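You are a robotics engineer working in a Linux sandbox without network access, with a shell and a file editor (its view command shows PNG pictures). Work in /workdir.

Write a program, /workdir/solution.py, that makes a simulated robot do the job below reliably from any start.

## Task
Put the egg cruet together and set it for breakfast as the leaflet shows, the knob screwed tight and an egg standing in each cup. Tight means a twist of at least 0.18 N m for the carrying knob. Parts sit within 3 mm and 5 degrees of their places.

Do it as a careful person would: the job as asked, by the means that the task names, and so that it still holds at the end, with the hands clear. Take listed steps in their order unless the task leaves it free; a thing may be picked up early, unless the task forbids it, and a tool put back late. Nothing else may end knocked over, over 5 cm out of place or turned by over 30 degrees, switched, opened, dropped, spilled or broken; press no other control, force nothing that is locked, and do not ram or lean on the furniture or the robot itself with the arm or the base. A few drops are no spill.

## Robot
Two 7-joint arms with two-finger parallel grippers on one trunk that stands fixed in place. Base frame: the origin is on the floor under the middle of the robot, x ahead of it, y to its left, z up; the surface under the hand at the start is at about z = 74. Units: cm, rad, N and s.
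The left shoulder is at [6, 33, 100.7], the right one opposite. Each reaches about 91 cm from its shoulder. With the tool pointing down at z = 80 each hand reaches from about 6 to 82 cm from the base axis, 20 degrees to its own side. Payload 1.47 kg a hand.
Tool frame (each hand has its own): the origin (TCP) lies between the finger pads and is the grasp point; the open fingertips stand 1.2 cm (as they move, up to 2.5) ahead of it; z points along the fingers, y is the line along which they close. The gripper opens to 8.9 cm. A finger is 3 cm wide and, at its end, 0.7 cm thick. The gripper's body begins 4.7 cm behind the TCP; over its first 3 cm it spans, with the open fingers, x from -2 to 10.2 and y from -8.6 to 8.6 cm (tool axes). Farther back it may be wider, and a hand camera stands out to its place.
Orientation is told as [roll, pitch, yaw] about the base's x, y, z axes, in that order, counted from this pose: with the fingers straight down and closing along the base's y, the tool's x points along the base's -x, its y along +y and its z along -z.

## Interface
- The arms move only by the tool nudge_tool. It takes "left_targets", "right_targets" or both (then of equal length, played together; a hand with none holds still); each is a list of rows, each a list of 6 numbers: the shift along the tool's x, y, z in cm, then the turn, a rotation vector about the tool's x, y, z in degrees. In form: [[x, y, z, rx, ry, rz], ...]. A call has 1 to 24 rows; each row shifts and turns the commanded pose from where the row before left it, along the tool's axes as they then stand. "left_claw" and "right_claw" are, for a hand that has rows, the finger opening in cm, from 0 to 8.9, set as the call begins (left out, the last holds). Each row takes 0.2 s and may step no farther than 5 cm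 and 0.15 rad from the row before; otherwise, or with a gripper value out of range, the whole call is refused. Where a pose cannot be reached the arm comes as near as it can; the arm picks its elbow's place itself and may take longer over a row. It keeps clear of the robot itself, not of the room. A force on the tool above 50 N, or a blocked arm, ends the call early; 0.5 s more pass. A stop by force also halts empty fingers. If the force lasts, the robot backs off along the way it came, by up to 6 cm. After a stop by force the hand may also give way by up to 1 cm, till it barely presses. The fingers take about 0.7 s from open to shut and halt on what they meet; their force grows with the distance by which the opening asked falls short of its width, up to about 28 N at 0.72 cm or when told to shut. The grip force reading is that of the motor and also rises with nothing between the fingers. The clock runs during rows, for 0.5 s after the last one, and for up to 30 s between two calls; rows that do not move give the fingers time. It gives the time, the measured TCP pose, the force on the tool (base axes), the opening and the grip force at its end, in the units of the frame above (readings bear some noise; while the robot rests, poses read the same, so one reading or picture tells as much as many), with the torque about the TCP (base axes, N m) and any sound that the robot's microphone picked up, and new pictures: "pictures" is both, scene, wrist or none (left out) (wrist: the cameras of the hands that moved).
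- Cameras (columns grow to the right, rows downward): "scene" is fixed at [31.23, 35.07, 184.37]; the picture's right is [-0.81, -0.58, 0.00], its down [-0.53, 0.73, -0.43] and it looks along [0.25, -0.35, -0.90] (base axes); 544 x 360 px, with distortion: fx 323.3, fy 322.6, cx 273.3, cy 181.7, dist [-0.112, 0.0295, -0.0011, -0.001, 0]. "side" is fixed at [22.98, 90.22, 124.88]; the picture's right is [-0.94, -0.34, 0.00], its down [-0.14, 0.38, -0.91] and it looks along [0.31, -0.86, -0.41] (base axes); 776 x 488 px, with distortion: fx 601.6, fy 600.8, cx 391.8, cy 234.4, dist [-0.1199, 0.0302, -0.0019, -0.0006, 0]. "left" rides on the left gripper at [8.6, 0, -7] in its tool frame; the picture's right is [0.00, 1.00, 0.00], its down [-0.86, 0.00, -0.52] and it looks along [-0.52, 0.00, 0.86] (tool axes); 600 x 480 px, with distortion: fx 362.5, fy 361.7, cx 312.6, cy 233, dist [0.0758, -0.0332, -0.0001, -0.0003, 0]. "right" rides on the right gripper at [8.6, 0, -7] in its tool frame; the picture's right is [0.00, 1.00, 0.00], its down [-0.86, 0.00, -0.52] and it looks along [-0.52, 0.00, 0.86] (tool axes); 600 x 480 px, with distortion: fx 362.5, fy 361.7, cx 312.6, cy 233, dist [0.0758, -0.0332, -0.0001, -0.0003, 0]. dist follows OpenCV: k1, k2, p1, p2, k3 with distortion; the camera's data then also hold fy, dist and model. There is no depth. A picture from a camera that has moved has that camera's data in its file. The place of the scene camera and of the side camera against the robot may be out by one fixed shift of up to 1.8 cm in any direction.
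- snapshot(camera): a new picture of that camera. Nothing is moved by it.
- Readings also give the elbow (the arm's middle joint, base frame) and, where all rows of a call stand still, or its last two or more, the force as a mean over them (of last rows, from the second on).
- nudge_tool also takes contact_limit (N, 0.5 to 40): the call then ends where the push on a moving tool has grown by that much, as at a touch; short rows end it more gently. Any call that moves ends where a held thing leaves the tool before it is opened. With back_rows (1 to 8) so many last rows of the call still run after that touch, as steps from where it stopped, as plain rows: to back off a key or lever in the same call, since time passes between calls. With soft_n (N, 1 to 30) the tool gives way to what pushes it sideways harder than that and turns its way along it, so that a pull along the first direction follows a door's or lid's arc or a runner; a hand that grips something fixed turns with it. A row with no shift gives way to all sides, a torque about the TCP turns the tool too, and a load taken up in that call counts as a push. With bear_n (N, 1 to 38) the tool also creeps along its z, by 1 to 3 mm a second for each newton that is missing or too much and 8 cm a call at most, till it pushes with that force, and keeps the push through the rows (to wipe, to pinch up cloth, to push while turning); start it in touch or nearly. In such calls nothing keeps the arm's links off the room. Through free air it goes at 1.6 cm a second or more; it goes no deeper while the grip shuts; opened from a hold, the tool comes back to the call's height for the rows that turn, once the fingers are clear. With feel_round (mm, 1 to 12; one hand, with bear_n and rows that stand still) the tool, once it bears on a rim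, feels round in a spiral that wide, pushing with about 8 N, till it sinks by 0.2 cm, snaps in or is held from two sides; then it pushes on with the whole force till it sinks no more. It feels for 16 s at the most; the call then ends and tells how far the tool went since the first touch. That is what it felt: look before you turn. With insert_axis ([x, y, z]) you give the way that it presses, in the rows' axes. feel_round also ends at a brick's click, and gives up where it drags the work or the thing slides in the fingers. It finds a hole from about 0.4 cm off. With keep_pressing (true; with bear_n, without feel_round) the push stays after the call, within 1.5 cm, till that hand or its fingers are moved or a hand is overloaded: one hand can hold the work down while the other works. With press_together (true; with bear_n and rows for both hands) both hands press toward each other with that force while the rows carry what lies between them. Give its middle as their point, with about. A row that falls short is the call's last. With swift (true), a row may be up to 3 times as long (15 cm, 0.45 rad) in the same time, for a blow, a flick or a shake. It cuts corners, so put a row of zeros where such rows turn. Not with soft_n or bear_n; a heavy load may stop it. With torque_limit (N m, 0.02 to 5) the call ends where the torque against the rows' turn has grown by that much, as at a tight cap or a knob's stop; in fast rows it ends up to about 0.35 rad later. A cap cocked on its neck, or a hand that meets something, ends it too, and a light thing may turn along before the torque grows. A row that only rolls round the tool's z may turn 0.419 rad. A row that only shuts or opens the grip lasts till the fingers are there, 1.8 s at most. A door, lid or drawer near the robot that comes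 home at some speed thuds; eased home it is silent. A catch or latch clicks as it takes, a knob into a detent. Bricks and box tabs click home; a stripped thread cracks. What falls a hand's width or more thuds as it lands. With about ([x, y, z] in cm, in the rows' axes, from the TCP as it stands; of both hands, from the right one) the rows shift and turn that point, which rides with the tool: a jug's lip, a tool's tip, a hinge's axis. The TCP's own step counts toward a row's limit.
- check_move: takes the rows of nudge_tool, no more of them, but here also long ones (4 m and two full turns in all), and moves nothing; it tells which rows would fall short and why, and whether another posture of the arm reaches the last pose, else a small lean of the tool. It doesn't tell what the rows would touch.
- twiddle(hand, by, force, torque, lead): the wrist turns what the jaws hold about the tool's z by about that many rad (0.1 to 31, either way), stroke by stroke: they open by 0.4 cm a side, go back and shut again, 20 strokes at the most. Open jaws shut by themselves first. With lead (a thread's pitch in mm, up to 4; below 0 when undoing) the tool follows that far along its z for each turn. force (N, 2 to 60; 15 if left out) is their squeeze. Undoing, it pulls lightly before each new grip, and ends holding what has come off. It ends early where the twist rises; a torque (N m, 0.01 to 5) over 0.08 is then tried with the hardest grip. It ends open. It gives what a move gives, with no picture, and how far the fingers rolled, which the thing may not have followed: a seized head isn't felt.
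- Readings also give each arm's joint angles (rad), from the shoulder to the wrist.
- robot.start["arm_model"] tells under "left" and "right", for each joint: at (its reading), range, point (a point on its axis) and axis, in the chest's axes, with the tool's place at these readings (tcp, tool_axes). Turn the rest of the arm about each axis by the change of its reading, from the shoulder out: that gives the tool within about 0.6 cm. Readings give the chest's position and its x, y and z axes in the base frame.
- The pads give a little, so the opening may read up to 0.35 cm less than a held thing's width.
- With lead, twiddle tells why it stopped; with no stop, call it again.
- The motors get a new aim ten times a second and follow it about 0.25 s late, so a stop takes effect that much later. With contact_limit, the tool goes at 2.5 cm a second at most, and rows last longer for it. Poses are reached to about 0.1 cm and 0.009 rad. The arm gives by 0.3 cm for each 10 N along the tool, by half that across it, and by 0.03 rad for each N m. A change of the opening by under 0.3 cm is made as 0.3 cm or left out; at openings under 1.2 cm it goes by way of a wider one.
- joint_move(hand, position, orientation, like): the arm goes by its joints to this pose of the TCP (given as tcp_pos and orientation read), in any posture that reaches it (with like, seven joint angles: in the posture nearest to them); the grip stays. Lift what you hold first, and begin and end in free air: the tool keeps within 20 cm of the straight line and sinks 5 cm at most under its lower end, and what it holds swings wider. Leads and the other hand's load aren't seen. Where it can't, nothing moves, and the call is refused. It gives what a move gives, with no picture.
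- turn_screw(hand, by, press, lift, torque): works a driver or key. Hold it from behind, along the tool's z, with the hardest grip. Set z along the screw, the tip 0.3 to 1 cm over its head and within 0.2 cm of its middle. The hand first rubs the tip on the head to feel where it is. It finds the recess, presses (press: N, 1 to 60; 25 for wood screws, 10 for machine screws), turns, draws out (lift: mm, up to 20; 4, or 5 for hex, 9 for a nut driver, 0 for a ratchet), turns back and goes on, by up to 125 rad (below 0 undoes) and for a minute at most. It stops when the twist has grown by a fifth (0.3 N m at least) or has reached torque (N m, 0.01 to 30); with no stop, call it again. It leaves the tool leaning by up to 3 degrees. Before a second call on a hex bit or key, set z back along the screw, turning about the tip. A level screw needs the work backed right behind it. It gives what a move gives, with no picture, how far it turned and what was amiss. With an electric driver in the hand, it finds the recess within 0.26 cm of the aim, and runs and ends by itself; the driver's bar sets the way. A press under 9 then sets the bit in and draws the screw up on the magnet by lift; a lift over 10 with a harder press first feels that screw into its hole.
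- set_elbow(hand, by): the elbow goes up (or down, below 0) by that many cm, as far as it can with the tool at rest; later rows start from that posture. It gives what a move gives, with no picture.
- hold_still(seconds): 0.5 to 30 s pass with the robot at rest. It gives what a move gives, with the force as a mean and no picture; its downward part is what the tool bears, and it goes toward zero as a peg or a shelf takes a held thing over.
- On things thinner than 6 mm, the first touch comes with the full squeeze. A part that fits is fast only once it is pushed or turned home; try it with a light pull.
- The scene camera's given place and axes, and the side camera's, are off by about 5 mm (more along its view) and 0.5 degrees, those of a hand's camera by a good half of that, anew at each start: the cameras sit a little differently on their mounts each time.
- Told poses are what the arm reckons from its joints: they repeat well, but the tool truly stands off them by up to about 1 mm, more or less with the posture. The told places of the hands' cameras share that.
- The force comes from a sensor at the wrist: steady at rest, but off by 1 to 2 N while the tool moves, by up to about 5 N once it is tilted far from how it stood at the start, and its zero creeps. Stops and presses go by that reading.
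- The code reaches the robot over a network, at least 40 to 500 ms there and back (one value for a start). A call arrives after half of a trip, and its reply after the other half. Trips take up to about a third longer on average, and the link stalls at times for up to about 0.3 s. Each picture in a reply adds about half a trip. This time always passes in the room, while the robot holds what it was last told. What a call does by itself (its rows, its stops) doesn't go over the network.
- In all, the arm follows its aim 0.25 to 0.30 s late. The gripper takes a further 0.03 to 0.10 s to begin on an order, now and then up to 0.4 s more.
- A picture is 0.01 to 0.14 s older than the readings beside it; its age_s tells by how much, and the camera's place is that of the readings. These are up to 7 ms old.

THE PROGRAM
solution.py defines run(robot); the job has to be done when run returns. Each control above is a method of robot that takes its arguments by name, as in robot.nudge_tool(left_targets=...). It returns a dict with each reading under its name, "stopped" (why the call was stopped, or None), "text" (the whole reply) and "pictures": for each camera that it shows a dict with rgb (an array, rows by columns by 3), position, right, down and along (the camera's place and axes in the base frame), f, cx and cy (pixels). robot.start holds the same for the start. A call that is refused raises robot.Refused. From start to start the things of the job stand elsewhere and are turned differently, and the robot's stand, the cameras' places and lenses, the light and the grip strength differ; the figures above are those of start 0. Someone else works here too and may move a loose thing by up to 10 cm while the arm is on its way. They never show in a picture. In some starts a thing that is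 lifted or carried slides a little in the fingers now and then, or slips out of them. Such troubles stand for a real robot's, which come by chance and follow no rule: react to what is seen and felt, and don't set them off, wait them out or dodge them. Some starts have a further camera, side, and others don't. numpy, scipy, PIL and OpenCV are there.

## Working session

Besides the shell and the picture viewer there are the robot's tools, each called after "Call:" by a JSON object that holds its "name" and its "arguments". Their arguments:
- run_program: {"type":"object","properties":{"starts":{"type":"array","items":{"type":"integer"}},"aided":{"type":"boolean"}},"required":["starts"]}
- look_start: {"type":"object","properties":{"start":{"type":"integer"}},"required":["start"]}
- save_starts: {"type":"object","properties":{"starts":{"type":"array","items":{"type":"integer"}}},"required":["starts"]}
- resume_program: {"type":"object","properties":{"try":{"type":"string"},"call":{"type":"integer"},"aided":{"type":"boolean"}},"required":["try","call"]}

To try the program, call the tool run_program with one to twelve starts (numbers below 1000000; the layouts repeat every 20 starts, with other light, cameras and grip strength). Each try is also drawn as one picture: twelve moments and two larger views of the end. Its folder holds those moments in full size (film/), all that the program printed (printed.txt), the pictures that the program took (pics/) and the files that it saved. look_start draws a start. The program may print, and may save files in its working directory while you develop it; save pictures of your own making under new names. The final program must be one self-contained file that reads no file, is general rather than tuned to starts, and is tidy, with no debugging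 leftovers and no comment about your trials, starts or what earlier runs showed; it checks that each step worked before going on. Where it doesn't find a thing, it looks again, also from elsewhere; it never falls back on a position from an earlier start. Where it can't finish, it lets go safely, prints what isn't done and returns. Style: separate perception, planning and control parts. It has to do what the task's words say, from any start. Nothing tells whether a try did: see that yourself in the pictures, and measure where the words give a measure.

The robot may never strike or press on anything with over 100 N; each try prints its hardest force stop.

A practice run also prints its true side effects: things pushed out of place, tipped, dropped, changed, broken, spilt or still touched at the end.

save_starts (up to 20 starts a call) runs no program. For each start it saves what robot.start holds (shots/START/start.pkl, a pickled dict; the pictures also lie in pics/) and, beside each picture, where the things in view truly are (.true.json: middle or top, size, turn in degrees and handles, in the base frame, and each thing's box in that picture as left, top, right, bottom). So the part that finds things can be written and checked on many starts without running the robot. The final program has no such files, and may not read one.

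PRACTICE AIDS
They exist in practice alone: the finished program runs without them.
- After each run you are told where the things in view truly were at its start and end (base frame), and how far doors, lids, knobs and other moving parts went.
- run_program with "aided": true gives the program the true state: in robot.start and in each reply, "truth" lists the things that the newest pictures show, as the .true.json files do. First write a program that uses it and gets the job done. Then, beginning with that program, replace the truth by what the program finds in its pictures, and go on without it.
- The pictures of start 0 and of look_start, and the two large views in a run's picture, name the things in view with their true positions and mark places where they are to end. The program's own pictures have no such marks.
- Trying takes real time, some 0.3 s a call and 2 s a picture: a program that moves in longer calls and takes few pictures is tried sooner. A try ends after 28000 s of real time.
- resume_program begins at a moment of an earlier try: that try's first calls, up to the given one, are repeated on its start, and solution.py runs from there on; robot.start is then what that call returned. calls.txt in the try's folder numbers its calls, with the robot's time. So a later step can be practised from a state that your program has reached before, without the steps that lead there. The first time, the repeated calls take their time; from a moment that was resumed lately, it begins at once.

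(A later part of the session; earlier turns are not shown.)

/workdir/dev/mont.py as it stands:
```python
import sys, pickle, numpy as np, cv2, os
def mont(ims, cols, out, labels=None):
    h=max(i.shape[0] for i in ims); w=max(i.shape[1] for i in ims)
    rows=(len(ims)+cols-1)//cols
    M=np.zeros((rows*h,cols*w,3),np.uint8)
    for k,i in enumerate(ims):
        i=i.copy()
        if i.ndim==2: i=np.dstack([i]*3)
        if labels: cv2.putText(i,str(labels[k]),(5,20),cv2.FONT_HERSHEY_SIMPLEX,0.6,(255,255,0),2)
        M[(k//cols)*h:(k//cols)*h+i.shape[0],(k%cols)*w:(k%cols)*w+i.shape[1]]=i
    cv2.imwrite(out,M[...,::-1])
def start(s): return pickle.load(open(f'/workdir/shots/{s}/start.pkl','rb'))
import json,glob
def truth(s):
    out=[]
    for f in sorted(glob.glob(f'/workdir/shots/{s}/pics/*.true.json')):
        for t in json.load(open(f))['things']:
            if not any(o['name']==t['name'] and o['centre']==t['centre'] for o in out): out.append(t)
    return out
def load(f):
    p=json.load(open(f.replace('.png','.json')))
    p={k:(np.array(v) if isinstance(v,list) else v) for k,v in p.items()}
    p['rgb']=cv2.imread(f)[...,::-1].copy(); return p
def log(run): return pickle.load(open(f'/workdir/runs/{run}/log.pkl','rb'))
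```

Call:
{"name": "run_program", "arguments": {"starts": [146,141,142,149,150,152]}}

```text
start 146: the program ran to its end; ended at 3744 s after 1893 calls; force stops 0; side effects: none; picture: runs/045_start146/film.png
truly, at the start (base frame, cm): wooden column middle [48.9, 28.4, 75.2], turned -91.0 degrees; spoon bar middle [77.0, 40.5, 75.4], turned 37.0 degrees; egg cup middle [57.4, 45.0, 77.1], turned -90.0 degrees; boiled egg middle [49.3, -21.6, 76.8], turned 2.0 degrees; egg cup middle [64.8, 26.8, 77.1], turned -170.0 degrees; boiled egg middle [49.4, -5.4, 76.8], turned 118.0 degrees; egg cup middle [65.9, 45.0, 77.1], turned -90.0 degrees; boiled egg middle [63.8, -16.3, 77.7], turned 153.0 degrees; egg cup middle [65.9, 36.5, 77.1], turned -90.0 degrees; boiled egg middle [71.8, -20.2, 77.5], turned -97.0 degrees; egg spoon middle [75.7, -9.4, 80.7], turned -92.0 degrees; egg spoon middle [75.6, -13.9, 80.7], turned -92.0 degrees; egg spoon middle [75.4, -18.4, 80.7], turned -92.0 degrees; egg spoon middle [75.2, -22.9, 80.7], turned -92.0 degrees; salt pot middle [64.7, -29.2, 77.7], turned -16.0 degrees; pepper pot middle [75.5, -31.9, 77.7], turned -137.0 degrees
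truly, at the end (base frame, cm): wooden column middle [63.4, 7.6, 78.1], turned -54.0 degrees; spoon bar middle [63.4, 7.5, 81.1], turned 91.0 degrees; egg cup middle [57.3, 11.1, 77.3], turned -94.0 degrees; boiled egg middle [49.3, -21.6, 76.8], turned 2.0 degrees; egg cup middle [58.7, 3.9, 77.1], turned 31.0 degrees; boiled egg middle [49.4, -5.4, 76.8], turned 118.0 degrees; egg cup middle [68.2, 11.2, 77.1], turned -90.0 degrees; boiled egg middle [63.8, -16.3, 77.7], turned 153.0 degrees; egg cup middle [68.2, 4.0, 77.1], turned -102.0 degrees; boiled egg middle [71.8, -20.2, 77.5], turned -97.0 degrees; egg spoon middle [75.7, -9.4, 80.7], turned -92.0 degrees; egg spoon middle [75.6, -13.9, 80.7], turned -92.0 degrees; egg spoon middle [75.4, -18.4, 80.7], turned -92.0 degrees; egg spoon middle [75.2, -22.9, 80.7], turned -92.0 degrees; salt pot middle [64.7, -29.2, 77.7], turned -16.0 degrees; pepper pot middle [75.5, -31.9, 77.7], turned -137.0 degrees
setback: the cup is not where it was
setback: there is no cup to be seen
setback: there is no cup to be seen
setback: there is no cup to be seen
setback: there is no cup to be seen
setback: there is no cup to be seen
setback: there is no cup to be seen
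setback: there is no cup to be seen
setback: there is no cup to be seen
setback: there is no cup to be seen
setback: there is no cup to be seen
setback: there is no cup to be seen
setback: the cup is not where it was
setback: there is no cup to be seen
setback: there is no cup to be seen
setback: there is no cup to be seen
setback: there is no cup to be seen
setback: there is no cup to be seen
not done: cup 4, egg 1, egg 2, egg 3, egg 4, salt pot, pepper pot, spoon 1, spoon 2, spoon 3, spoon 4

start 141: the program ran to its end; ended at 1685 s after 706 calls; force stops 0; side effects: none; picture: runs/045_start141/film.png
truly, at the start (base frame, cm): wooden column middle [47.3, 27.9, 76.4], turned -55.0 degrees; spoon bar middle [77.8, 37.3, 75.4], turned 62.0 degrees; egg cup middle [59.4, 43.5, 77.1], turned -159.0 degrees; boiled egg middle [57.4, -17.0, 77.9], turned -90.0 degrees; egg cup middle [65.2, 20.6, 77.1], turned 151.0 degrees; boiled egg middle [48.6, -16.1, 76.8], turned 30.0 degrees; egg cup middle [66.4, 40.9, 77.1], turned -93.0 degrees; boiled egg middle [69.1, -17.7, 77.7], turned 171.0 degrees; egg cup middle [58.0, 31.5, 77.1], turned 134.0 degrees; boiled egg middle [75.9, -38.1, 77.7], turned 136.0 degrees; egg spoon middle [73.9, -15.5, 80.7], turned -90.0 degrees; egg spoon middle [73.9, -20.0, 80.7], turned -90.0 degrees; egg spoon middle [73.9, -24.5, 80.7], turned -90.0 degrees; egg spoon middle [73.9, -29.0, 80.7], turned -90.0 degrees; salt pot middle [57.3, -39.2, 77.7], turned 20.0 degrees; pepper pot middle [64.2, -35.2, 77.7], turned -132.0 degrees
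truly, at the end (base frame, cm): wooden column middle [63.4, 2.6, 78.1], turned -48.0 degrees; spoon bar middle [63.4, 2.6, 81.1], turned -90.0 degrees; egg cup middle [68.1, 6.2, 77.1], turned -176.0 degrees; boiled egg middle [68.1, 6.2, 79.7], turned 11.0 degrees; egg cup middle [58.8, 6.1, 77.1], turned 141.0 degrees; boiled egg middle [68.2, -1.1, 79.7], turned 176.0 degrees; egg cup middle [68.2, -1.1, 77.1], turned -108.0 degrees; boiled egg middle [58.7, -1.0, 79.7], turned 173.0 degrees; egg cup middle [58.7, -1.0, 77.1], turned -50.0 degrees; boiled egg middle [58.8, 6.1, 79.7], turned 85.0 degrees; egg spoon middle [63.5, 8.3, 80.7], turned -90.0 degrees; egg spoon middle [63.3, -3.2, 80.7], turned -89.0 degrees; egg spoon middle [63.3, 5.9, 80.7], turned -90.0 degrees; egg spoon middle [63.3, -0.7, 80.7], turned -90.0 degrees; salt pot middle [63.4, 11.6, 77.7], turned 98.0 degrees; pepper pot middle [63.4, -6.5, 77.7], turned 137.0 degrees
the cruet is put together and set

start 142: the program ran to its end; ended at 1369 s after 650 calls; force stops 0; side effects: none; picture: runs/045_start142/film.png
truly, at the start (base frame, cm): wooden column middle [52.2, 20.8, 77.3], turned 111.0 degrees; spoon bar middle [72.4, 32.3, 75.4], turned 131.0 degrees; egg cup middle [52.8, 34.5, 77.1], turned -92.0 degrees; boiled egg middle [42.8, -16.3, 76.8], turned 109.0 degrees; egg cup middle [49.9, 14.9, 77.1], turned 74.0 degrees; boiled egg middle [44.7, -24.4, 76.8], turned 135.0 degrees; egg cup middle [61.3, 31.9, 77.1], turned -92.0 degrees; boiled egg middle [49.0, -41.8, 77.7], turned -99.0 degrees; egg cup middle [60.8, 16.8, 77.1], turned 1.0 degrees; boiled egg middle [56.4, -37.1, 77.7], turned 114.0 degrees; egg spoon middle [68.9,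 -20.5, 80.7], turned -90.0 degrees; egg spoon middle [68.9, -25.0, 80.7], turned -90.0 degrees; egg spoon middle [68.9, -29.5, 80.7], turned -90.0 degrees; egg spoon middle [68.9, -34.0, 80.7], turned -90.0 degrees; salt pot middle [64.3, -47.4, 75.4], turned -179.0 degrees; pepper pot middle [64.1, -19.3, 77.7], turned -24.0 degrees
truly, at the end (base frame, cm): wooden column middle [58.3, -2.5, 78.1], turned 76.0 degrees; spoon bar middle [58.4, -2.4, 81.1], turned 90.0 degrees; egg cup middle [53.7, -6.1, 77.1], turned 82.0 degrees; boiled egg middle [63.0, 1.1, 79.7], turned 99.0 degrees; egg cup middle [63.1, -6.1, 77.1], turned 92.0 degrees; boiled egg middle [53.7, -6.2, 79.7], turned 146.0 degrees; egg cup middle [53.6, 1.1, 77.1], turned -112.0 degrees; boiled egg middle [53.6, 1.1, 79.7], turned -92.0 degrees; egg cup middle [63.0, 1.1, 77.1], turned 29.0 degrees; boiled egg middle [63.1, -6.1, 79.7], turned 127.0 degrees; egg spoon middle [58.5, -5.6, 80.7], turned -90.0 degrees; egg spoon middle [58.4, 0.6, 80.7], turned -90.0 degrees; egg spoon middle [58.3, -8.3, 80.7], turned -90.0 degrees; egg spoon middle [58.5, 3.2, 80.7], turned 90.0 degrees; salt pot middle [58.4, 6.6, 77.7], turned -113.0 degrees; pepper pot middle [58.4, -11.5, 77.7], turned -117.0 degrees
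the cruet is put together and set

start 149: the program ran to its end; ended at 1597 s after 692 calls; force stops 0; side effects: none; picture: runs/045_start149/film.png
truly, at the start (base frame, cm): wooden column middle [35.3, 35.0, 76.4], turned -22.0 degrees; spoon bar middle [54.3, 18.5, 75.4], turned 165.0 degrees; egg cup middle [54.4, 35.2, 77.1], turned -93.0 degrees; boiled egg middle [44.1, -21.6, 76.8], turned -32.0 degrees; egg cup middle [58.7, 26.5, 77.1], turned 36.0 degrees; boiled egg middle [45.0, -35.9, 76.8], turned 15.0 degrees; egg cup middle [67.3, 22.0, 77.1], turned -45.0 degrees; boiled egg middle [55.4, -24.9, 77.1], turned -56.0 degrees; egg cup middle [72.5, 43.5, 76.0], turned -45.0 degrees; boiled egg middle [64.2, -30.6, 77.7], turned 13.0 degrees; egg spoon middle [68.9, -20.5, 80.7], turned -90.0 degrees; egg spoon middle [68.9, -25.0, 80.7], turned -90.0 degrees; egg spoon middle [68.9, -29.5, 80.7], turned -90.0 degrees; egg spoon middle [68.9, -34.0, 80.7], turned -90.0 degrees; salt pot middle [57.9, -41.2, 77.7], turned -114.0 degrees; pepper pot middle [69.9, -41.3, 77.7], turned -123.0 degrees
truly, at the end (base frame, cm): wooden column middle [58.4, -2.5, 78.1], turned 58.0 degrees; spoon bar middle [58.4, -2.5, 81.1], turned 89.0 degrees; egg cup middle [63.1, -6.2, 77.1], turned 62.0 degrees; boiled egg middle [63.0, -6.2, 79.7], turned -52.0 degrees; egg cup middle [63.1, 1.0, 77.1], turned 62.0 degrees; boiled egg middle [53.7, -6.2, 79.7], turned 17.0 degrees; egg cup middle [53.7, -6.2, 77.1], turned 149.0 degrees; boiled egg middle [53.7, 1.2, 79.7], turned -73.0 degrees; egg cup middle [53.7, 1.1, 77.1], turned -179.0 degrees; boiled egg middle [63.1, 1.0, 79.7], turned 27.0 degrees; egg spoon middle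 [58.5, -5.6, 80.7], turned -90.0 degrees; egg spoon middle [58.5, 0.5, 80.7], turned -90.0 degrees; egg spoon middle [58.3, -8.2, 80.7], turned -90.0 degrees; egg spoon middle [58.5, 3.4, 80.7], turned 90.0 degrees; salt pot middle [58.4, 6.5, 77.7], turned -14.0 degrees; pepper pot middle [58.4, -11.6, 77.7], turned 165.0 degrees
the cruet is put together and set

start 150: the program ran to its end; ended at 1627 s after 764 calls; force stops 0; side effects: none; picture: runs/045_start150/film.png
truly, at the start (base frame, cm): wooden column middle [40.7, 31.4, 76.4], turned -19.0 degrees; spoon bar middle [72.4, 48.6, 75.2], turned -88.0 degrees; egg cup middle [53.1, 57.5, 76.0], turned 172.0 degrees; boiled egg middle [41.4, -22.5, 76.2], turned 60.0 degrees; egg cup middle [54.1, 39.2, 77.1], turned -167.0 degrees; boiled egg middle [44.5, 1.9, 76.8], turned 179.0 degrees; egg cup middle [61.2, 45.2, 77.1], turned -168.0 degrees; boiled egg middle [60.3, -5.9, 77.7], turned 35.0 degrees; egg cup middle [62.0, 33.5, 77.1], turned 91.0 degrees; boiled egg middle [60.7, -18.1, 77.7], turned 178.0 degrees; egg spoon middle [65.2, -5.2, 80.7], turned -85.0 degrees; egg spoon middle [65.6, -9.6, 80.7], turned -85.0 degrees; egg spoon middle [66.0, -14.1, 80.7], turned -85.0 degrees; egg spoon middle [66.4, -18.6, 80.7], turned -85.0 degrees; salt pot middle [63.7, -24.3, 77.7], turned -37.0 degrees; pepper pot middle [64.3, -33.2, 75.4], turned -177.0 degrees
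truly, at the end (base frame, cm): wooden column middle [58.4, 12.5, 78.1], turned -14.0 degrees; spoon bar middle [58.4, 12.5, 81.1], turned 90.0 degrees; egg cup middle [53.7, 16.2, 77.1], turned 60.0 degrees; boiled egg middle [53.8, 16.2, 79.7], turned -92.0 degrees; egg cup middle [63.2, 8.9, 77.1], turned 179.0 degrees; boiled egg middle [63.2, 8.9, 79.7], turned -154.0 degrees; egg cup middle [53.6, 8.9, 77.1], turned 18.0 degrees; boiled egg middle [63.2, 16.1, 79.7], turned 44.0 degrees; egg cup middle [63.2, 16.1, 77.1], turned 104.0 degrees; boiled egg middle [53.7, 8.9, 79.7], turned 167.0 degrees; egg spoon middle [58.3, 15.8, 80.7], turned -89.0 degrees; egg spoon middle [58.4, 9.2, 80.7], turned 90.0 degrees; egg spoon middle [58.4, 6.7, 80.7], turned -90.0 degrees; egg spoon middle [58.3, 18.2, 80.7], turned 92.0 degrees; salt pot middle [58.4, 21.6, 77.7], turned 63.0 degrees; pepper pot middle [58.4, 3.5, 77.7], turned 41.0 degrees
setback: there is no clear way
the cruet is put together and set

start 152: the program ran to its end; ended at 1849 s after 835 calls; force stops 0; side effects: none; picture: runs/045_start152/film.png
truly, at the start (base frame, cm): wooden column middle [38.1, 23.2, 76.4], turned -176.0 degrees; spoon bar middle [76.0, 33.6, 75.4], turned 88.0 degrees; egg cup middle [59.3, 22.9, 77.1], turned -157.0 degrees; boiled egg middle [44.8, -17.0, 76.1], turned 39.0 degrees; egg cup middle [67.8, 18.0, 77.1], turned -179.0 degrees; boiled egg middle [51.2, -23.3, 76.8], turned 53.0 degrees; egg cup middle [59.2, 41.3, 77.1], turned -98.0 degrees; boiled egg middle [66.3, -21.0, 77.7], turned 70.0 degrees; egg cup middle [66.4, 36.0, 77.1], turned -10.0 degrees; boiled egg middle [76.8, -42.5, 76.1], turned 0.0 degrees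; egg spoon middle [73.9, -14.9, 80.7], turned -87.0 degrees; egg spoon middle [74.2, -19.4, 80.7], turned -87.0 degrees; egg spoon middle [74.4, -23.9, 80.7], turned -87.0 degrees; egg spoon middle [74.7, -28.4, 80.7], turned -87.0 degrees; salt pot middle [63.5, -14.0, 77.7], turned -29.0 degrees; pepper pot middle [63.2, -34.9, 77.7], turned -160.0 degrees
truly, at the end (base frame, cm): wooden column middle [63.4, 2.4, 78.1], turned -74.0 degrees; spoon bar middle [63.4, 2.5, 81.1], turned -90.0 degrees; egg cup middle [58.6, -1.1, 77.1], turned 42.0 degrees; boiled egg middle [58.6, -1.1, 79.7], turned 28.0 degrees; egg cup middle [58.8, 6.1, 77.1], turned 175.0 degrees; boiled egg middle [68.2, -1.1, 79.7], turned -154.0 degrees; egg cup middle [68.2, -1.1, 77.1], turned -118.0 degrees; boiled egg middle [68.2, 6.1, 79.7], turned 66.0 degrees; egg cup middle [68.1, 6.1, 77.1], turned 0.0 degrees; boiled egg middle [58.8, 6.1, 79.7], turned -103.0 degrees; egg spoon middle [63.3, 8.4, 80.7], turned -90.0 degrees; egg spoon middle [63.5, -3.2, 80.7], turned -89.0 degrees; egg spoon middle [63.3, 5.7, 80.7], turned -91.0 degrees; egg spoon middle [63.4, -0.7, 80.7], turned 90.0 degrees; salt pot middle [63.4, 11.5, 77.7], turned -85.0 degrees; pepper pot middle [63.4, -6.5, 77.7], turned 108.0 degrees
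setback: the cup is not where it was
the cruet is put together and set
```

```bash
cd /workdir; awk '{print $1":"int($2)":"substr($4,1,1)}' runs/045_start146/calls.txt | sed -n '200,420p' | tr '\n' ' ' | fold -w 220; echo; ls runs/045_start146/pics/*.png | wc -l; ls runs/045_start146/pics/*.png | xargs -n1 basename | sort -n | sed -n 40,110p | tr '\n' ' '; cat dev/t81.py
```

```text
200:370:n 201:421:t 202:481:t 203:526:t 204:527:n 205:529:n 206:530:j 207:532:n 208:532:n 209:534:j 210:536:j 211:536:n 212:543:j 213:544:n 214:546:j 215:548:j 216:549:n 217:552:j 218:554:j 219:555:n 220:559:n 221:561:n 
222:561:n 223:564:n 224:566:j 225:568:j 226:569:j 227:570:n 228:572:n 229:576:n 230:577:n 231:579:n 232:581:j 233:582:n 234:583:n 235:584:j 236:586:j 237:588:j 238:590:j 239:591:j 240:592:n 241:596:j 242:598:j 243:599:j 
244:600:n 245:602:j 246:604:j 247:605:n 248:607:j 249:608:n 250:612:n 251:613:n 252:614:n 253:617:n 254:620:j 255:621:j 256:623:n 257:625:n 258:628:n 259:630:n 260:636:n 261:637:n 262:639:n 263:640:j 264:641:n 265:643:n 
266:646:n 267:648:n 268:652:n 269:653:n 270:655:n 271:657:j 272:658:n 273:659:n 274:661:j 275:663:j 276:665:j 277:666:n 278:670:j 279:671:n 280:673:j 281:675:j 282:676:n 283:678:j 284:679:n 285:683:n 286:685:n 287:685:n 
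288:688:n 289:690:j 290:692:j 291:694:j 292:695:j 293:696:n 294:698:n 295:703:n 296:704:n 297:705:n 298:707:j 299:708:n 300:709:n 301:711:j 302:713:j 303:714:n 304:715:j 305:717:j 306:718:n 307:719:j 308:720:n 309:722:j 
310:723:n 311:727:n 312:729:n 313:729:n 314:733:n 315:735:j 316:736:j 317:737:n 318:739:j 319:740:j 320:741:n 321:743:n 322:748:n 323:749:n 324:751:n 325:753:j 326:754:n 327:755:n 328:757:j 329:758:j 330:760:j 331:762:j 
332:763:j 333:764:n 334:769:n 335:771:j 336:773:j 337:775:j 338:775:n 339:778:j 340:779:n 341:780:j 342:781:n 343:783:j 344:783:n 345:785:j 346:785:n 347:787:j 348:788:n 349:791:j 350:793:j 351:794:n 352:797:j 353:799:j 
354:801:j 355:803:j 356:804:n 357:806:j 358:808:j 359:810:j 360:812:j 361:813:n 362:815:j 363:817:j 364:818:j 365:819:n 366:821:j 367:823:j 368:824:n 369:825:j 370:826:n 371:827:j 372:828:n 373:830:j 374:831:n 375:832:j 
376:833:n 377:835:j 378:836:n 379:837:j 380:839:j 381:841:j 382:842:n 383:844:j 384:846:j 385:848:j 386:850:j 387:851:n 388:853:j 389:855:j 390:857:j 391:860:j 392:860:n 393:862:j 394:864:j 395:866:j 396:866:n 397:869:j 
398:871:j 399:871:n 400:874:j 401:875:j 402:877:j 403:879:j 404:880:n 405:898:j 406:900:j 407:902:j 408:904:j 409:906:n 410:908:j 411:910:j 412:911:n 413:915:j 414:917:j 415:919:j 416:920:j 417:921:n 418:923:j 419:925:j 
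420:927:j 
524
140_left.png 143_left.png 148_left.png 157_left.png 160_left.png 163_left.png 167_left.png 173_left.png 176_left.png 181_left.png 189_left.png 192_left.png 194_left.png 196_left.png 199_left.png 202_left.png 209_left.png 220_left.png 222_left.png 226_left.png 230_left.png 234_left.png 247_left.png 250_left.png 252_left.png 255_left.png 259_left.png 262_left.png 267_left.png 274_left.png 281_left.png 285_left.png 288_left.png 290_left.png 293_left.png 298_left.png 306_left.png 316_left.png 320_left.png 322_left.png 325_left.png 327_left.png 330_left.png 337_left.png 344_left.png 347_left.png 350_left.png 352_left.png 354_left.png 358_left.png 362_left.png 365_left.png 372_left.png 378_left.png 384_left.png 386_left.png 388_left.png 390_left.png 392_left.png 394_left.png 397_left.png 402_left.png 408_left.png 412_left.png 415_right.png 417_right.png 419_right.png 421_right.png 423_right.png 425_right.png 429_right.png from lib import *
import os,sys,lib
from multiprocessing import Pool
def one(RUN):
  try:
    lib.VERBOSE=False
    S=int(RUN.split('start')[1])
    names=sorted((os.path.basename(f)[:-4] for f in glob.glob(f'../runs/{RUN}/pics/*.png') if 'scene' not in f and 'side' not in f),key=lambda n:int(n.split('_')[0]))
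    def V(n,mount=np.eye(4),off=np.zeros(3),w=8.9):
        v=View(load(f'../runs/{RUN}/pics/{n}.png'),mount,off); v.hand=finger_solids(w).at(v.told@inverse(CAMERA)); v.name=n; return v
    first=[n for n in names if int(n.split('_')[0])==0]; rest=[n for n in names if n not in first]
    sc=Scene([V(n) for n in first])
    if not sc.base_seen: return RUN,'no base'
    ref={}; views=[]; k=0
    for hand in ('left','right'):
        mine=[]
        while rest[k].endswith(hand) and len(mine)<12: mine.append(rest[k]); k+=1
        if len(mine)<12: return RUN,'short %d'%len(mine)
        vs=[V(n) for n in mine[:-6]]
        mount,base,used=calibrate(vs,sc.base)
        if hand=='left': sc.set_base(base)
        off=(sc.base-base)[:3,3]; ref[hand]=(mount,off)
        views+=[V(n,mount,off) for n in [mine[1],mine[-7]]+mine[-6:]]
    sc.find_table(views); sc.find_fixtures(views)
    sc.find_parts(views,[])
    pickle.dump(dict(ref=ref,base=sc.base,table=sc.table,trays=sc.trays,furn=sc.furniture,parts=[(p.model.name,p.pose,p.quality) for p in sc.parts],names=[v.name for v in views]),open(f'../tmp/{RUN}.pkl','wb'))
    return RUN,'white %.0f '%np.mean([v.white for v in views])+' '.join('%s:%s'%(m.name[:3],','.join('%.0f'%(100*p.quality) for p in sc.parts if p.model is m)) for m in STOCK if m in(CUP,POT,KNOB))+' | '+' '.join('%s %s'%(p.model.name,show(p.model,p.pose)) for p in sc.parts if p.model is KNOB or min([np.linalg.norm(t['centre']-p.centre) for t in truth(S%20) if t['name'].endswith(p.model.name)])>0.8)
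  except Exception as e: return RUN,repr(e)
if __name__=='__main__':
    runs=[os.path.basename(r) for r in sorted(glob.glob('../runs/0*')) if int(os.path.basename(r)[:3])>=29 and not os.path.basename(r).startswith('031')]
    with Pool(int(sys.argv[1])) as p:
        for r in p.imap(one,runs): print(*r,flush=True)
```

View /workdir/runs/045_start146/film.png

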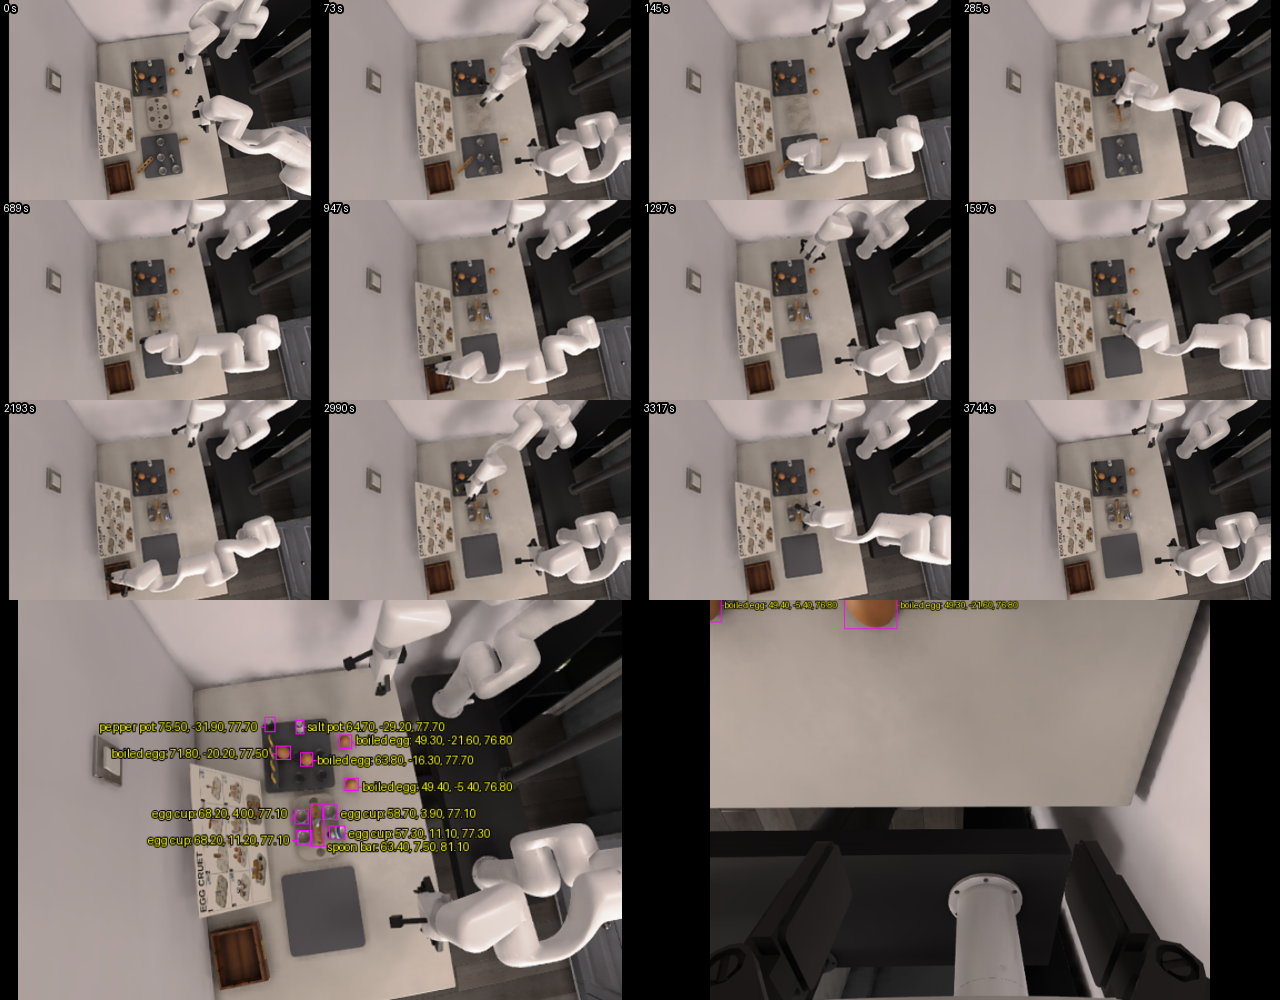

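```bash
cd /workdir/dev; python - <<'E'
from mont import *
ns=[330,337,344,347,350,352,354,358,362,365,372,378]
ims=[cv2.resize(load(f'../runs/045_start146/pics/{n}_left.png')['rgb'],(450,360),interpolation=cv2.INTER_AREA) for n in [316,320,322,325,327]+ns[:7]]
mont(ims,4,'../tmp/a.png',[316,320,322,325,327]+ns[:7])
E
```

```text
(no output)
```

View /workdir/tmp/a.png

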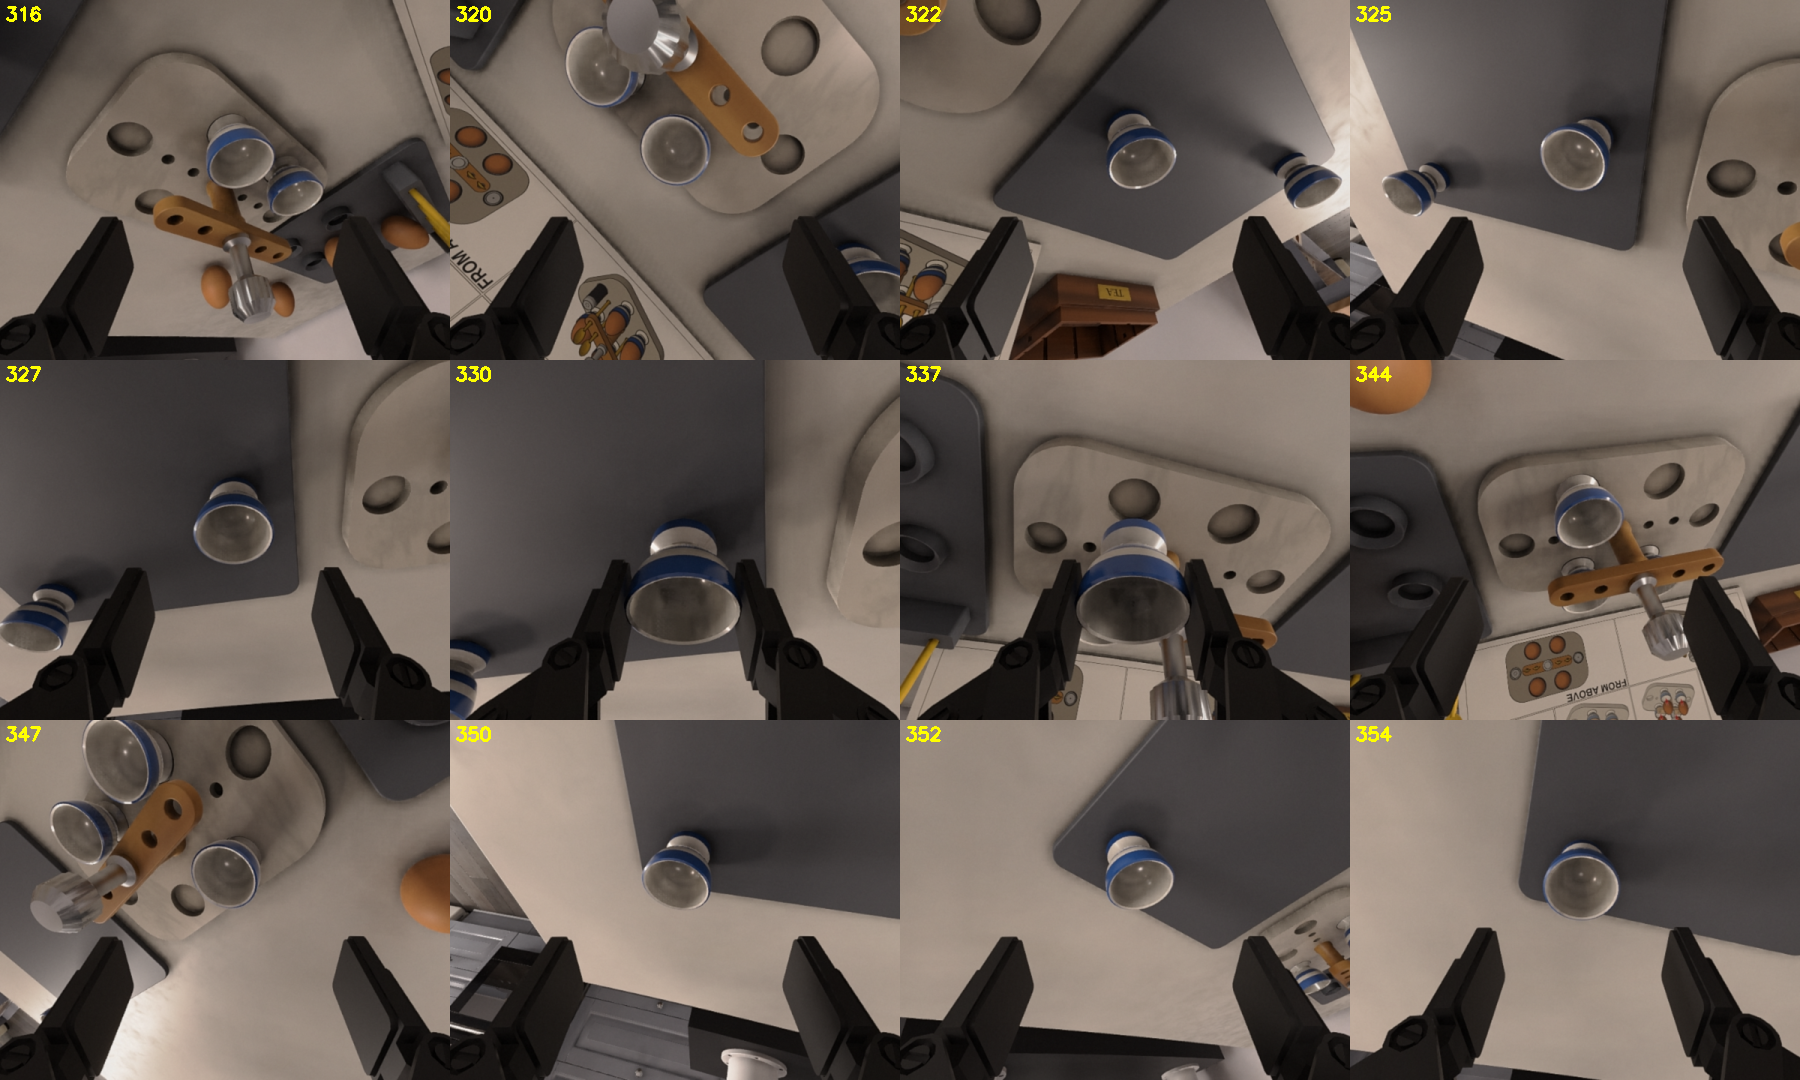

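```bash
cd /workdir; ls src dev | head -250 | tr '\n' ' '; echo; wc -l src/*.py solution.py; ls runs/045_start146/pics | grep png | tail -80 | tr '\n' ' '; sed -n 300,345p runs/045_start146/calls.txt | cut -c1-220; cat runs/045_start146/printed.txt
```

```text
dev: build.py cap.py chk.py e2.py e3.py e30.py e31.py e32.py e33.py e4.py e40.py e41.py e42.py e43.py e44.py e45.py e46.py e47.py e48.py e49.py e50.py e51.py e52.py e53.py e54.py e55.py e56.py e57.py e58.py e59.py e60.py e61.py e62.py e63.py e64.py ed.py endv.py fitlib.py geo.py hook.py lg lib.py mont.py only_survey.py probe.py pv.py sm.py surv.py t1.py t10.py t11.py t12.py t13.py t14.py t15.py t16.py t17.py t18.py t19.py t2.py t20.py t21.py t22.py t23.py t24.py t25.py t26.py t27.py t28.py t29.py t3.py t30.py t31.py t32.py t33.py t34.py t35.py t36.py t37.py t38.py t39.py t4.py t40.py t41.py t42.py t5.py t6.py t60.py t61.py t62.py t63.py t64.py t65.py t66.py t7.py t70.py t71.py t72.py t73.py t74.py t75.py t76.py t77.py t78.py t79.py t8.py t80.py t81.py t82.py t83.py t84.py t85.py t86.py t87.py t88.py t89.py t9.py t90.py t91.py t92.py t93.py t94.py t95.py vd.py x1.py x2.py x3.py x4.py x5.py xlib.py  src: 00_head.py 10_geometry.py 20_shapes.py 22_models.py 24_hand.py 26_leaflet.py 30_view.py 32_fit.py 34_scene.py 36_held.py 40_kinematics.py 42_routes.py 44_grips.py 46_transfers.py 50_control.py 52_arms.py 54_lookout.py 56_handler.py 60_job.py 
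    14 src/00_head.py
   170 src/10_geometry.py
    94 src/20_shapes.py
   178 src/22_models.py
    43 src/24_hand.py
    55 src/26_leaflet.py
   121 src/30_view.py
   195 src/32_fit.py
   315 src/34_scene.py
    84 src/36_held.py
   114 src/40_kinematics.py
    88 src/42_routes.py
    99 src/44_grips.py
   286 src/46_transfers.py
   123 src/50_control.py
    70 src/52_arms.py
   122 src/54_lookout.py
   279 src/56_handler.py
   140 src/60_job.py
  2538 solution.py
  5128 total
707_left.png 710_left.png 715_left.png 720_left.png 725_left.png 729_left.png 731_left.png 734_left.png 738_right.png 742_right.png 745_right.png 750_right.png 752_right.png 756_right.png 758_right.png 763_right.png 765_right.png 769_right.png 774_right.png 776_right.png 778_right.png 780_right.png 783_right.png 785_right.png 791_right.png 796_right.png 801_right.png 805_right.png 809_left.png 811_left.png 814_left.png 817_left.png 821_left.png 824_left.png 827_left.png 832_left.png 838_left.png 842_left.png 844_left.png 847_left.png 849_left.png 853_left.png 858_right.png 861_right.png 865_right.png 869_right.png 873_right.png 875_right.png 879_right.png 883_right.png 888_right.png 893_right.png 898_right.png 902_right.png 906_left.png 909_left.png 912_left.png 915_left.png 917_left.png 920_left.png 926_left.png 931_left.png 936_left.png 940_left.png 942_left.png 945_left.png 947_left.png 952_left.png 956_left.png 959_left.png 963_left.png 965_left.png 967_left.png 969_left.png 975_left.png 980_left.png 985_left.png 989_left.png 994_right.png 999_right.png 300 709.0 s nudge_tool
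301 711.2 s joint_move
302 713.3 s joint_move
303 714.1 s nudge_tool
304 715.7 s joint_move
305 717.5 s joint_move
306 718.3 s nudge_tool
307 719.8 s joint_move
308 720.6 s nudge_tool
309 722.9 s joint_move
310 723.9 s nudge_tool
311 727.4 s nudge_tool
312 729.1 s nudge_tool
313 729.9 s nudge_tool
314 733.0 s nudge_tool
315 735.2 s joint_move
316 736.9 s joint_move
317 737.7 s nudge_tool
318 739.7 s joint_move
319 740.6 s joint_move
320 741.4 s nudge_tool
321 743.6 s nudge_tool
322 748.2 s nudge_tool
323 749.2 s nudge_tool
324 751.1 s nudge_tool
325 753.2 s joint_move
326 754.2 s nudge_tool
327 755.0 s nudge_tool
328 757.0 s joint_move
329 758.9 s joint_move
330 760.9 s joint_move
331 762.8 s joint_move
332 763.9 s joint_move
333 764.7 s nudge_tool
334 769.3 s nudge_tool
335 771.3 s joint_move
336 773.1 s joint_move
337 775.0 s joint_move
338 775.8 s nudge_tool
339 778.2 s joint_move
340 779.0 s nudge_tool
341 780.3 s joint_move
342 781.1 s nudge_tool
343 783.1 s joint_move
344 783.9 s nudge_tool
345 785.1 s joint_move
setback: the cup is not where it was
setback: there is no cup to be seen
setback: there is no cup to be seen
setback: there is no cup to be seen
setback: there is no cup to be seen
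setback: there is no cup to be seen
setback: there is no cup to be seen
setback: there is no cup to be seen
setback: there is no cup to be seen
setback: there is no cup to be seen
setback: there is no cup to be seen
setback: there is no cup to be seen
setback: the cup is not where it was
setback: there is no cup to be seen
setback: there is no cup to be seen
setback: there is no cup to be seen
setback: there is no cup to be seen
setback: there is no cup to be seen
not done: cup 4, egg 1, egg 2, egg 3, egg 4, salt pot, pepper pot, spoon 1, spoon 2, spoon 3, spoon 4
```

```bash
cd /workdir/dev; cat mont.py; cat lib.py; cat build.py; cat t81.py; cat x5.py
```

```text
import sys, pickle, numpy as np, cv2, os
def mont(ims, cols, out, labels=None):
    h=max(i.shape[0] for i in ims); w=max(i.shape[1] for i in ims)
    rows=(len(ims)+cols-1)//cols
    M=np.zeros((rows*h,cols*w,3),np.uint8)
    for k,i in enumerate(ims):
        i=i.copy()
        if i.ndim==2: i=np.dstack([i]*3)
        if labels: cv2.putText(i,str(labels[k]),(5,20),cv2.FONT_HERSHEY_SIMPLEX,0.6,(255,255,0),2)
        M[(k//cols)*h:(k//cols)*h+i.shape[0],(k%cols)*w:(k%cols)*w+i.shape[1]]=i
    cv2.imwrite(out,M[...,::-1])
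def start(s): return pickle.load(open(f'/workdir/shots/{s}/start.pkl','rb'))
import json,glob
def truth(s):
    out=[]
    for f in sorted(glob.glob(f'/workdir/shots/{s}/pics/*.true.json')):
        for t in json.load(open(f))['things']:
            if not any(o['name']==t['name'] and o['centre']==t['centre'] for o in out): out.append(t)
    return out
def load(f):
    p=json.load(open(f.replace('.png','.json')))
    p={k:(np.array(v) if isinstance(v,list) else v) for k,v in p.items()}
    p['rgb']=cv2.imread(f)[...,::-1].copy(); return p
def log(run): return pickle.load(open(f'/workdir/runs/{run}/log.pkl','rb'))
import glob as _g, os as _o
for _f in sorted(_g.glob('/workdir/src/*.py')): exec(compile(open(_f).read(),_f,'exec'))
exec(open("/workdir/dev/hook.py").read())
from mont import mont, start, truth, load, log
np.set_printoptions(suppress=True,linewidth=200,precision=3)
def crop(v,c,r,out=300,pts=(),cols=((255,0,0),(0,255,0),(0,255,255))):
    uv,d=v.project(np.array(c,float)); R=r*v.focal[0]/d; k=R*2/out
    M=np.array([[k,0,uv[0]-R],[0,k,uv[1]-R]])
    im=np.clip(cv2.warpAffine(v.image,M,(out,out),flags=cv2.INTER_CUBIC|cv2.WARP_INVERSE_MAP),0,255).astype(np.uint8)
    for P,col in zip(pts,cols):
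        for q in (v.project(P)[0]-(uv-R))/k:
            if 0<=q[0]<out-2 and 0<=q[1]<out-2: im[int(q[1]+.5):int(q[1]+.5)+2,int(q[0]+.5):int(q[0]+.5)+2]=col
    return im
def outline(shapes,pose,v):
    out=[]
    for s in shapes:
        P,T,ok=s.edges(place(inverse(pose),v.eye)[None]); out.append(place(pose,P[0][ok[0]]))
    return np.concatenate(out)
import pickle, glob
def survey(s):
    f=glob.glob(f'/workdir/runs/00[78]_start{s}/survey.pkl')[0]
    d=pickle.load(open(f,'rb')); views=[]
    for o in d['views']:
        v=View(o['pic']); v.pose=o['pose']; v.told=o['told']; v.hand=Solids(*o['hand']); views.append(v)
    sc=Scene.__new__(Scene); sc.filled={}; sc.snags=[]; sc.set_base(d['base']); sc.trays=[]; sc.holders=[]; sc.furniture=NOTHING; sc.parts=[]
    _TRUTH[:]=truth(s%20)
    return views,sc
def plane(v,o,u,w,ur,vr,res,step=1,gain=1):
    us=np.arange(ur[0],ur[1],res); vs=np.arange(vr[1],vr[0],-res)
    W,U=np.meshgrid(vs,us,indexing='ij'); P=np.asarray(o)+U[...,None]*np.asarray(u)+W[...,None]*np.asarray(w)
    im=np.clip(gain*cv2.remap(v.image,v.project(P)[0].astype(np.float32),None,cv2.INTER_CUBIC),0,255).astype(np.uint8)
    for a in np.arange(np.ceil(ur[0]/step)*step,ur[1],step):
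        c=int(round((a-ur[0])/res))
        if c<im.shape[1]: im[::6,c]=(0,255,255); cv2.putText(im,'%g'%a,(c+1,im.shape[0]-3),0,0.4,(255,0,0),1)
    for a in np.arange(np.ceil(vr[0]/step)*step,vr[1],step):
        r=int(round((vr[1]-a)/res))
        if r<im.shape[0]: im[r,::6]=(0,255,255); cv2.putText(im,'%g'%a,(1,r-1),0,0.4,(255,0,0),1)
    return im
MODELS={m.name:m for m in STOCK}
def loaddump(f):
    d=pickle.load(open(f,'rb')); views=[]
    for o in d['views']:
        v=View(o['pic']); v.pose=o['pose']; v.told=o['told']; v.hand=Solids(*o['hand']); views.append(v)
    sc=Scene.__new__(Scene); sc.filled={}; sc.snags=[]; sc.set_base(d['base']); sc.table=d['table']; sc.trays=d['trays']; sc.furniture=Solids(*d['furn'])
    sc.holders=[h.at(sc.trays[-1]) for h in TRAY_HOLDERS]; sc.rack=sc.trays[-1]@RACK_ON_TRAY; sc.parts=[Part(MODELS[n],p) for n,p in d['parts']]
    part=d['part'] and Part(MODELS[d['part'][0]],d['part'][1])
    _TRUTH[:]=d['truth']
    return views,sc,part,d
def seen(model,pose,v,blockers=NOTHING):
    P=outline(model.shapes,pose,v); return P[v.sees(P,blockers)]
def replayed(RUN):
    d=pickle.load(open(f'/workdir/tmp/{RUN}.pkl','rb')); _TRUTH[:]=truth(int(RUN.split('start')[1])%20)
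    def V(n,w=8.9):
        v=View(load(f'/workdir/runs/{RUN}/pics/{n}.png'),*d['ref'][n.split('_')[1]]); v.hand=finger_solids(w).at(v.told@inverse(CAMERA)); v.name=n; return v
    sc=Scene.__new__(Scene); sc.filled={}; sc.snags=[]; sc.set_base(d['base']); sc.table=d['table']; sc.trays=d['trays']; sc.furniture=d['furn']
    sc.holders=[h.at(sc.trays[-1]) for h in TRAY_HOLDERS]; sc.rack=sc.trays[-1]@RACK_ON_TRAY; sc.parts=[Part(MODELS[n],p,q) for n,p,q in d['parts']]
    return sc,V,[V(n) for n in d['names']]
import glob,sys
src=''.join(open(f).read() for f in sorted(glob.glob('/workdir/src/*.py')))
if sys.argv[1:]==['final']:
    src=''.join(l for l in src.splitlines(True) if not l.rstrip().endswith('#DBG'))
    open('/workdir/solution.py','w').write(src.rstrip()+'\n')
else:
    src+=open('/workdir/dev/hook.py').read()
    for f in sys.argv[1:]: src+=open(f).read()
    src+='\nrun = hooked(run)\n'
    open('/workdir/solution.py','w').write(src)
compile(open('/workdir/solution.py').read(),'solution.py','exec')
from lib import *
import os,sys,lib
from multiprocessing import Pool
def one(RUN):
  try:
    lib.VERBOSE=False
    S=int(RUN.split('start')[1])
    names=sorted((os.path.basename(f)[:-4] for f in glob.glob(f'../runs/{RUN}/pics/*.png') if 'scene' not in f and 'side' not in f),key=lambda n:int(n.split('_')[0]))
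    def V(n,mount=np.eye(4),off=np.zeros(3),w=8.9):
        v=View(load(f'../runs/{RUN}/pics/{n}.png'),mount,off); v.hand=finger_solids(w).at(v.told@inverse(CAMERA)); v.name=n; return v
    first=[n for n in names if int(n.split('_')[0])==0]; rest=[n for n in names if n not in first]
    sc=Scene([V(n) for n in first])
    if not sc.base_seen: return RUN,'no base'
    ref={}; views=[]; k=0
    for hand in ('left','right'):
        mine=[]
        while rest[k].endswith(hand) and len(mine)<12: mine.append(rest[k]); k+=1
        if len(mine)<12: return RUN,'short %d'%len(mine)
        vs=[V(n) for n in mine[:-6]]
        mount,base,used=calibrate(vs,sc.base)
        if hand=='left': sc.set_base(base)
        off=(sc.base-base)[:3,3]; ref[hand]=(mount,off)
        views+=[V(n,mount,off) for n in [mine[1],mine[-7]]+mine[-6:]]
    sc.find_table(views); sc.find_fixtures(views)
    sc.find_parts(views,[])
    pickle.dump(dict(ref=ref,base=sc.base,table=sc.table,trays=sc.trays,furn=sc.furniture,parts=[(p.model.name,p.pose,p.quality) for p in sc.parts],names=[v.name for v in views]),open(f'../tmp/{RUN}.pkl','wb'))
    return RUN,'white %.0f '%np.mean([v.white for v in views])+' '.join('%s:%s'%(m.name[:3],','.join('%.0f'%(100*p.quality) for p in sc.parts if p.model is m)) for m in STOCK if m in(CUP,POT,KNOB))+' | '+' '.join('%s %s'%(p.model.name,show(p.model,p.pose)) for p in sc.parts if p.model is KNOB or min([np.linalg.norm(t['centre']-p.centre) for t in truth(S%20) if t['name'].endswith(p.model.name)])>0.8)
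  except Exception as e: return RUN,repr(e)
if __name__=='__main__':
    runs=[os.path.basename(r) for r in sorted(glob.glob('../runs/0*')) if int(os.path.basename(r)[:3])>=29 and not os.path.basename(r).startswith('031')]
    with Pool(int(sys.argv[1])) as p:
        for r in p.imap(one,runs): print(*r,flush=True)
def run(robot):
    st = dict(robot.start); pics = dict(robot.snapshot(camera='left')['pictures']); pics.update(robot.snapshot(camera='right')['pictures'])
    st['pictures'] = pics; robot.start = st
    job = Job(robot); sc = job.scene
    job.lookout.find_parts = lambda *a: None
    job.lookout.look_round()
    sol = lambda s: (s.poses, s.halves, s.roundings)
    pickle.dump(dict(base=sc.base, table=sc.table, trays=sc.trays, furn=sol(sc.furniture), ref={a.hand: (a.mount, a.offset) for a in job.arms}), open('calib.pkl', 'wb'))
```

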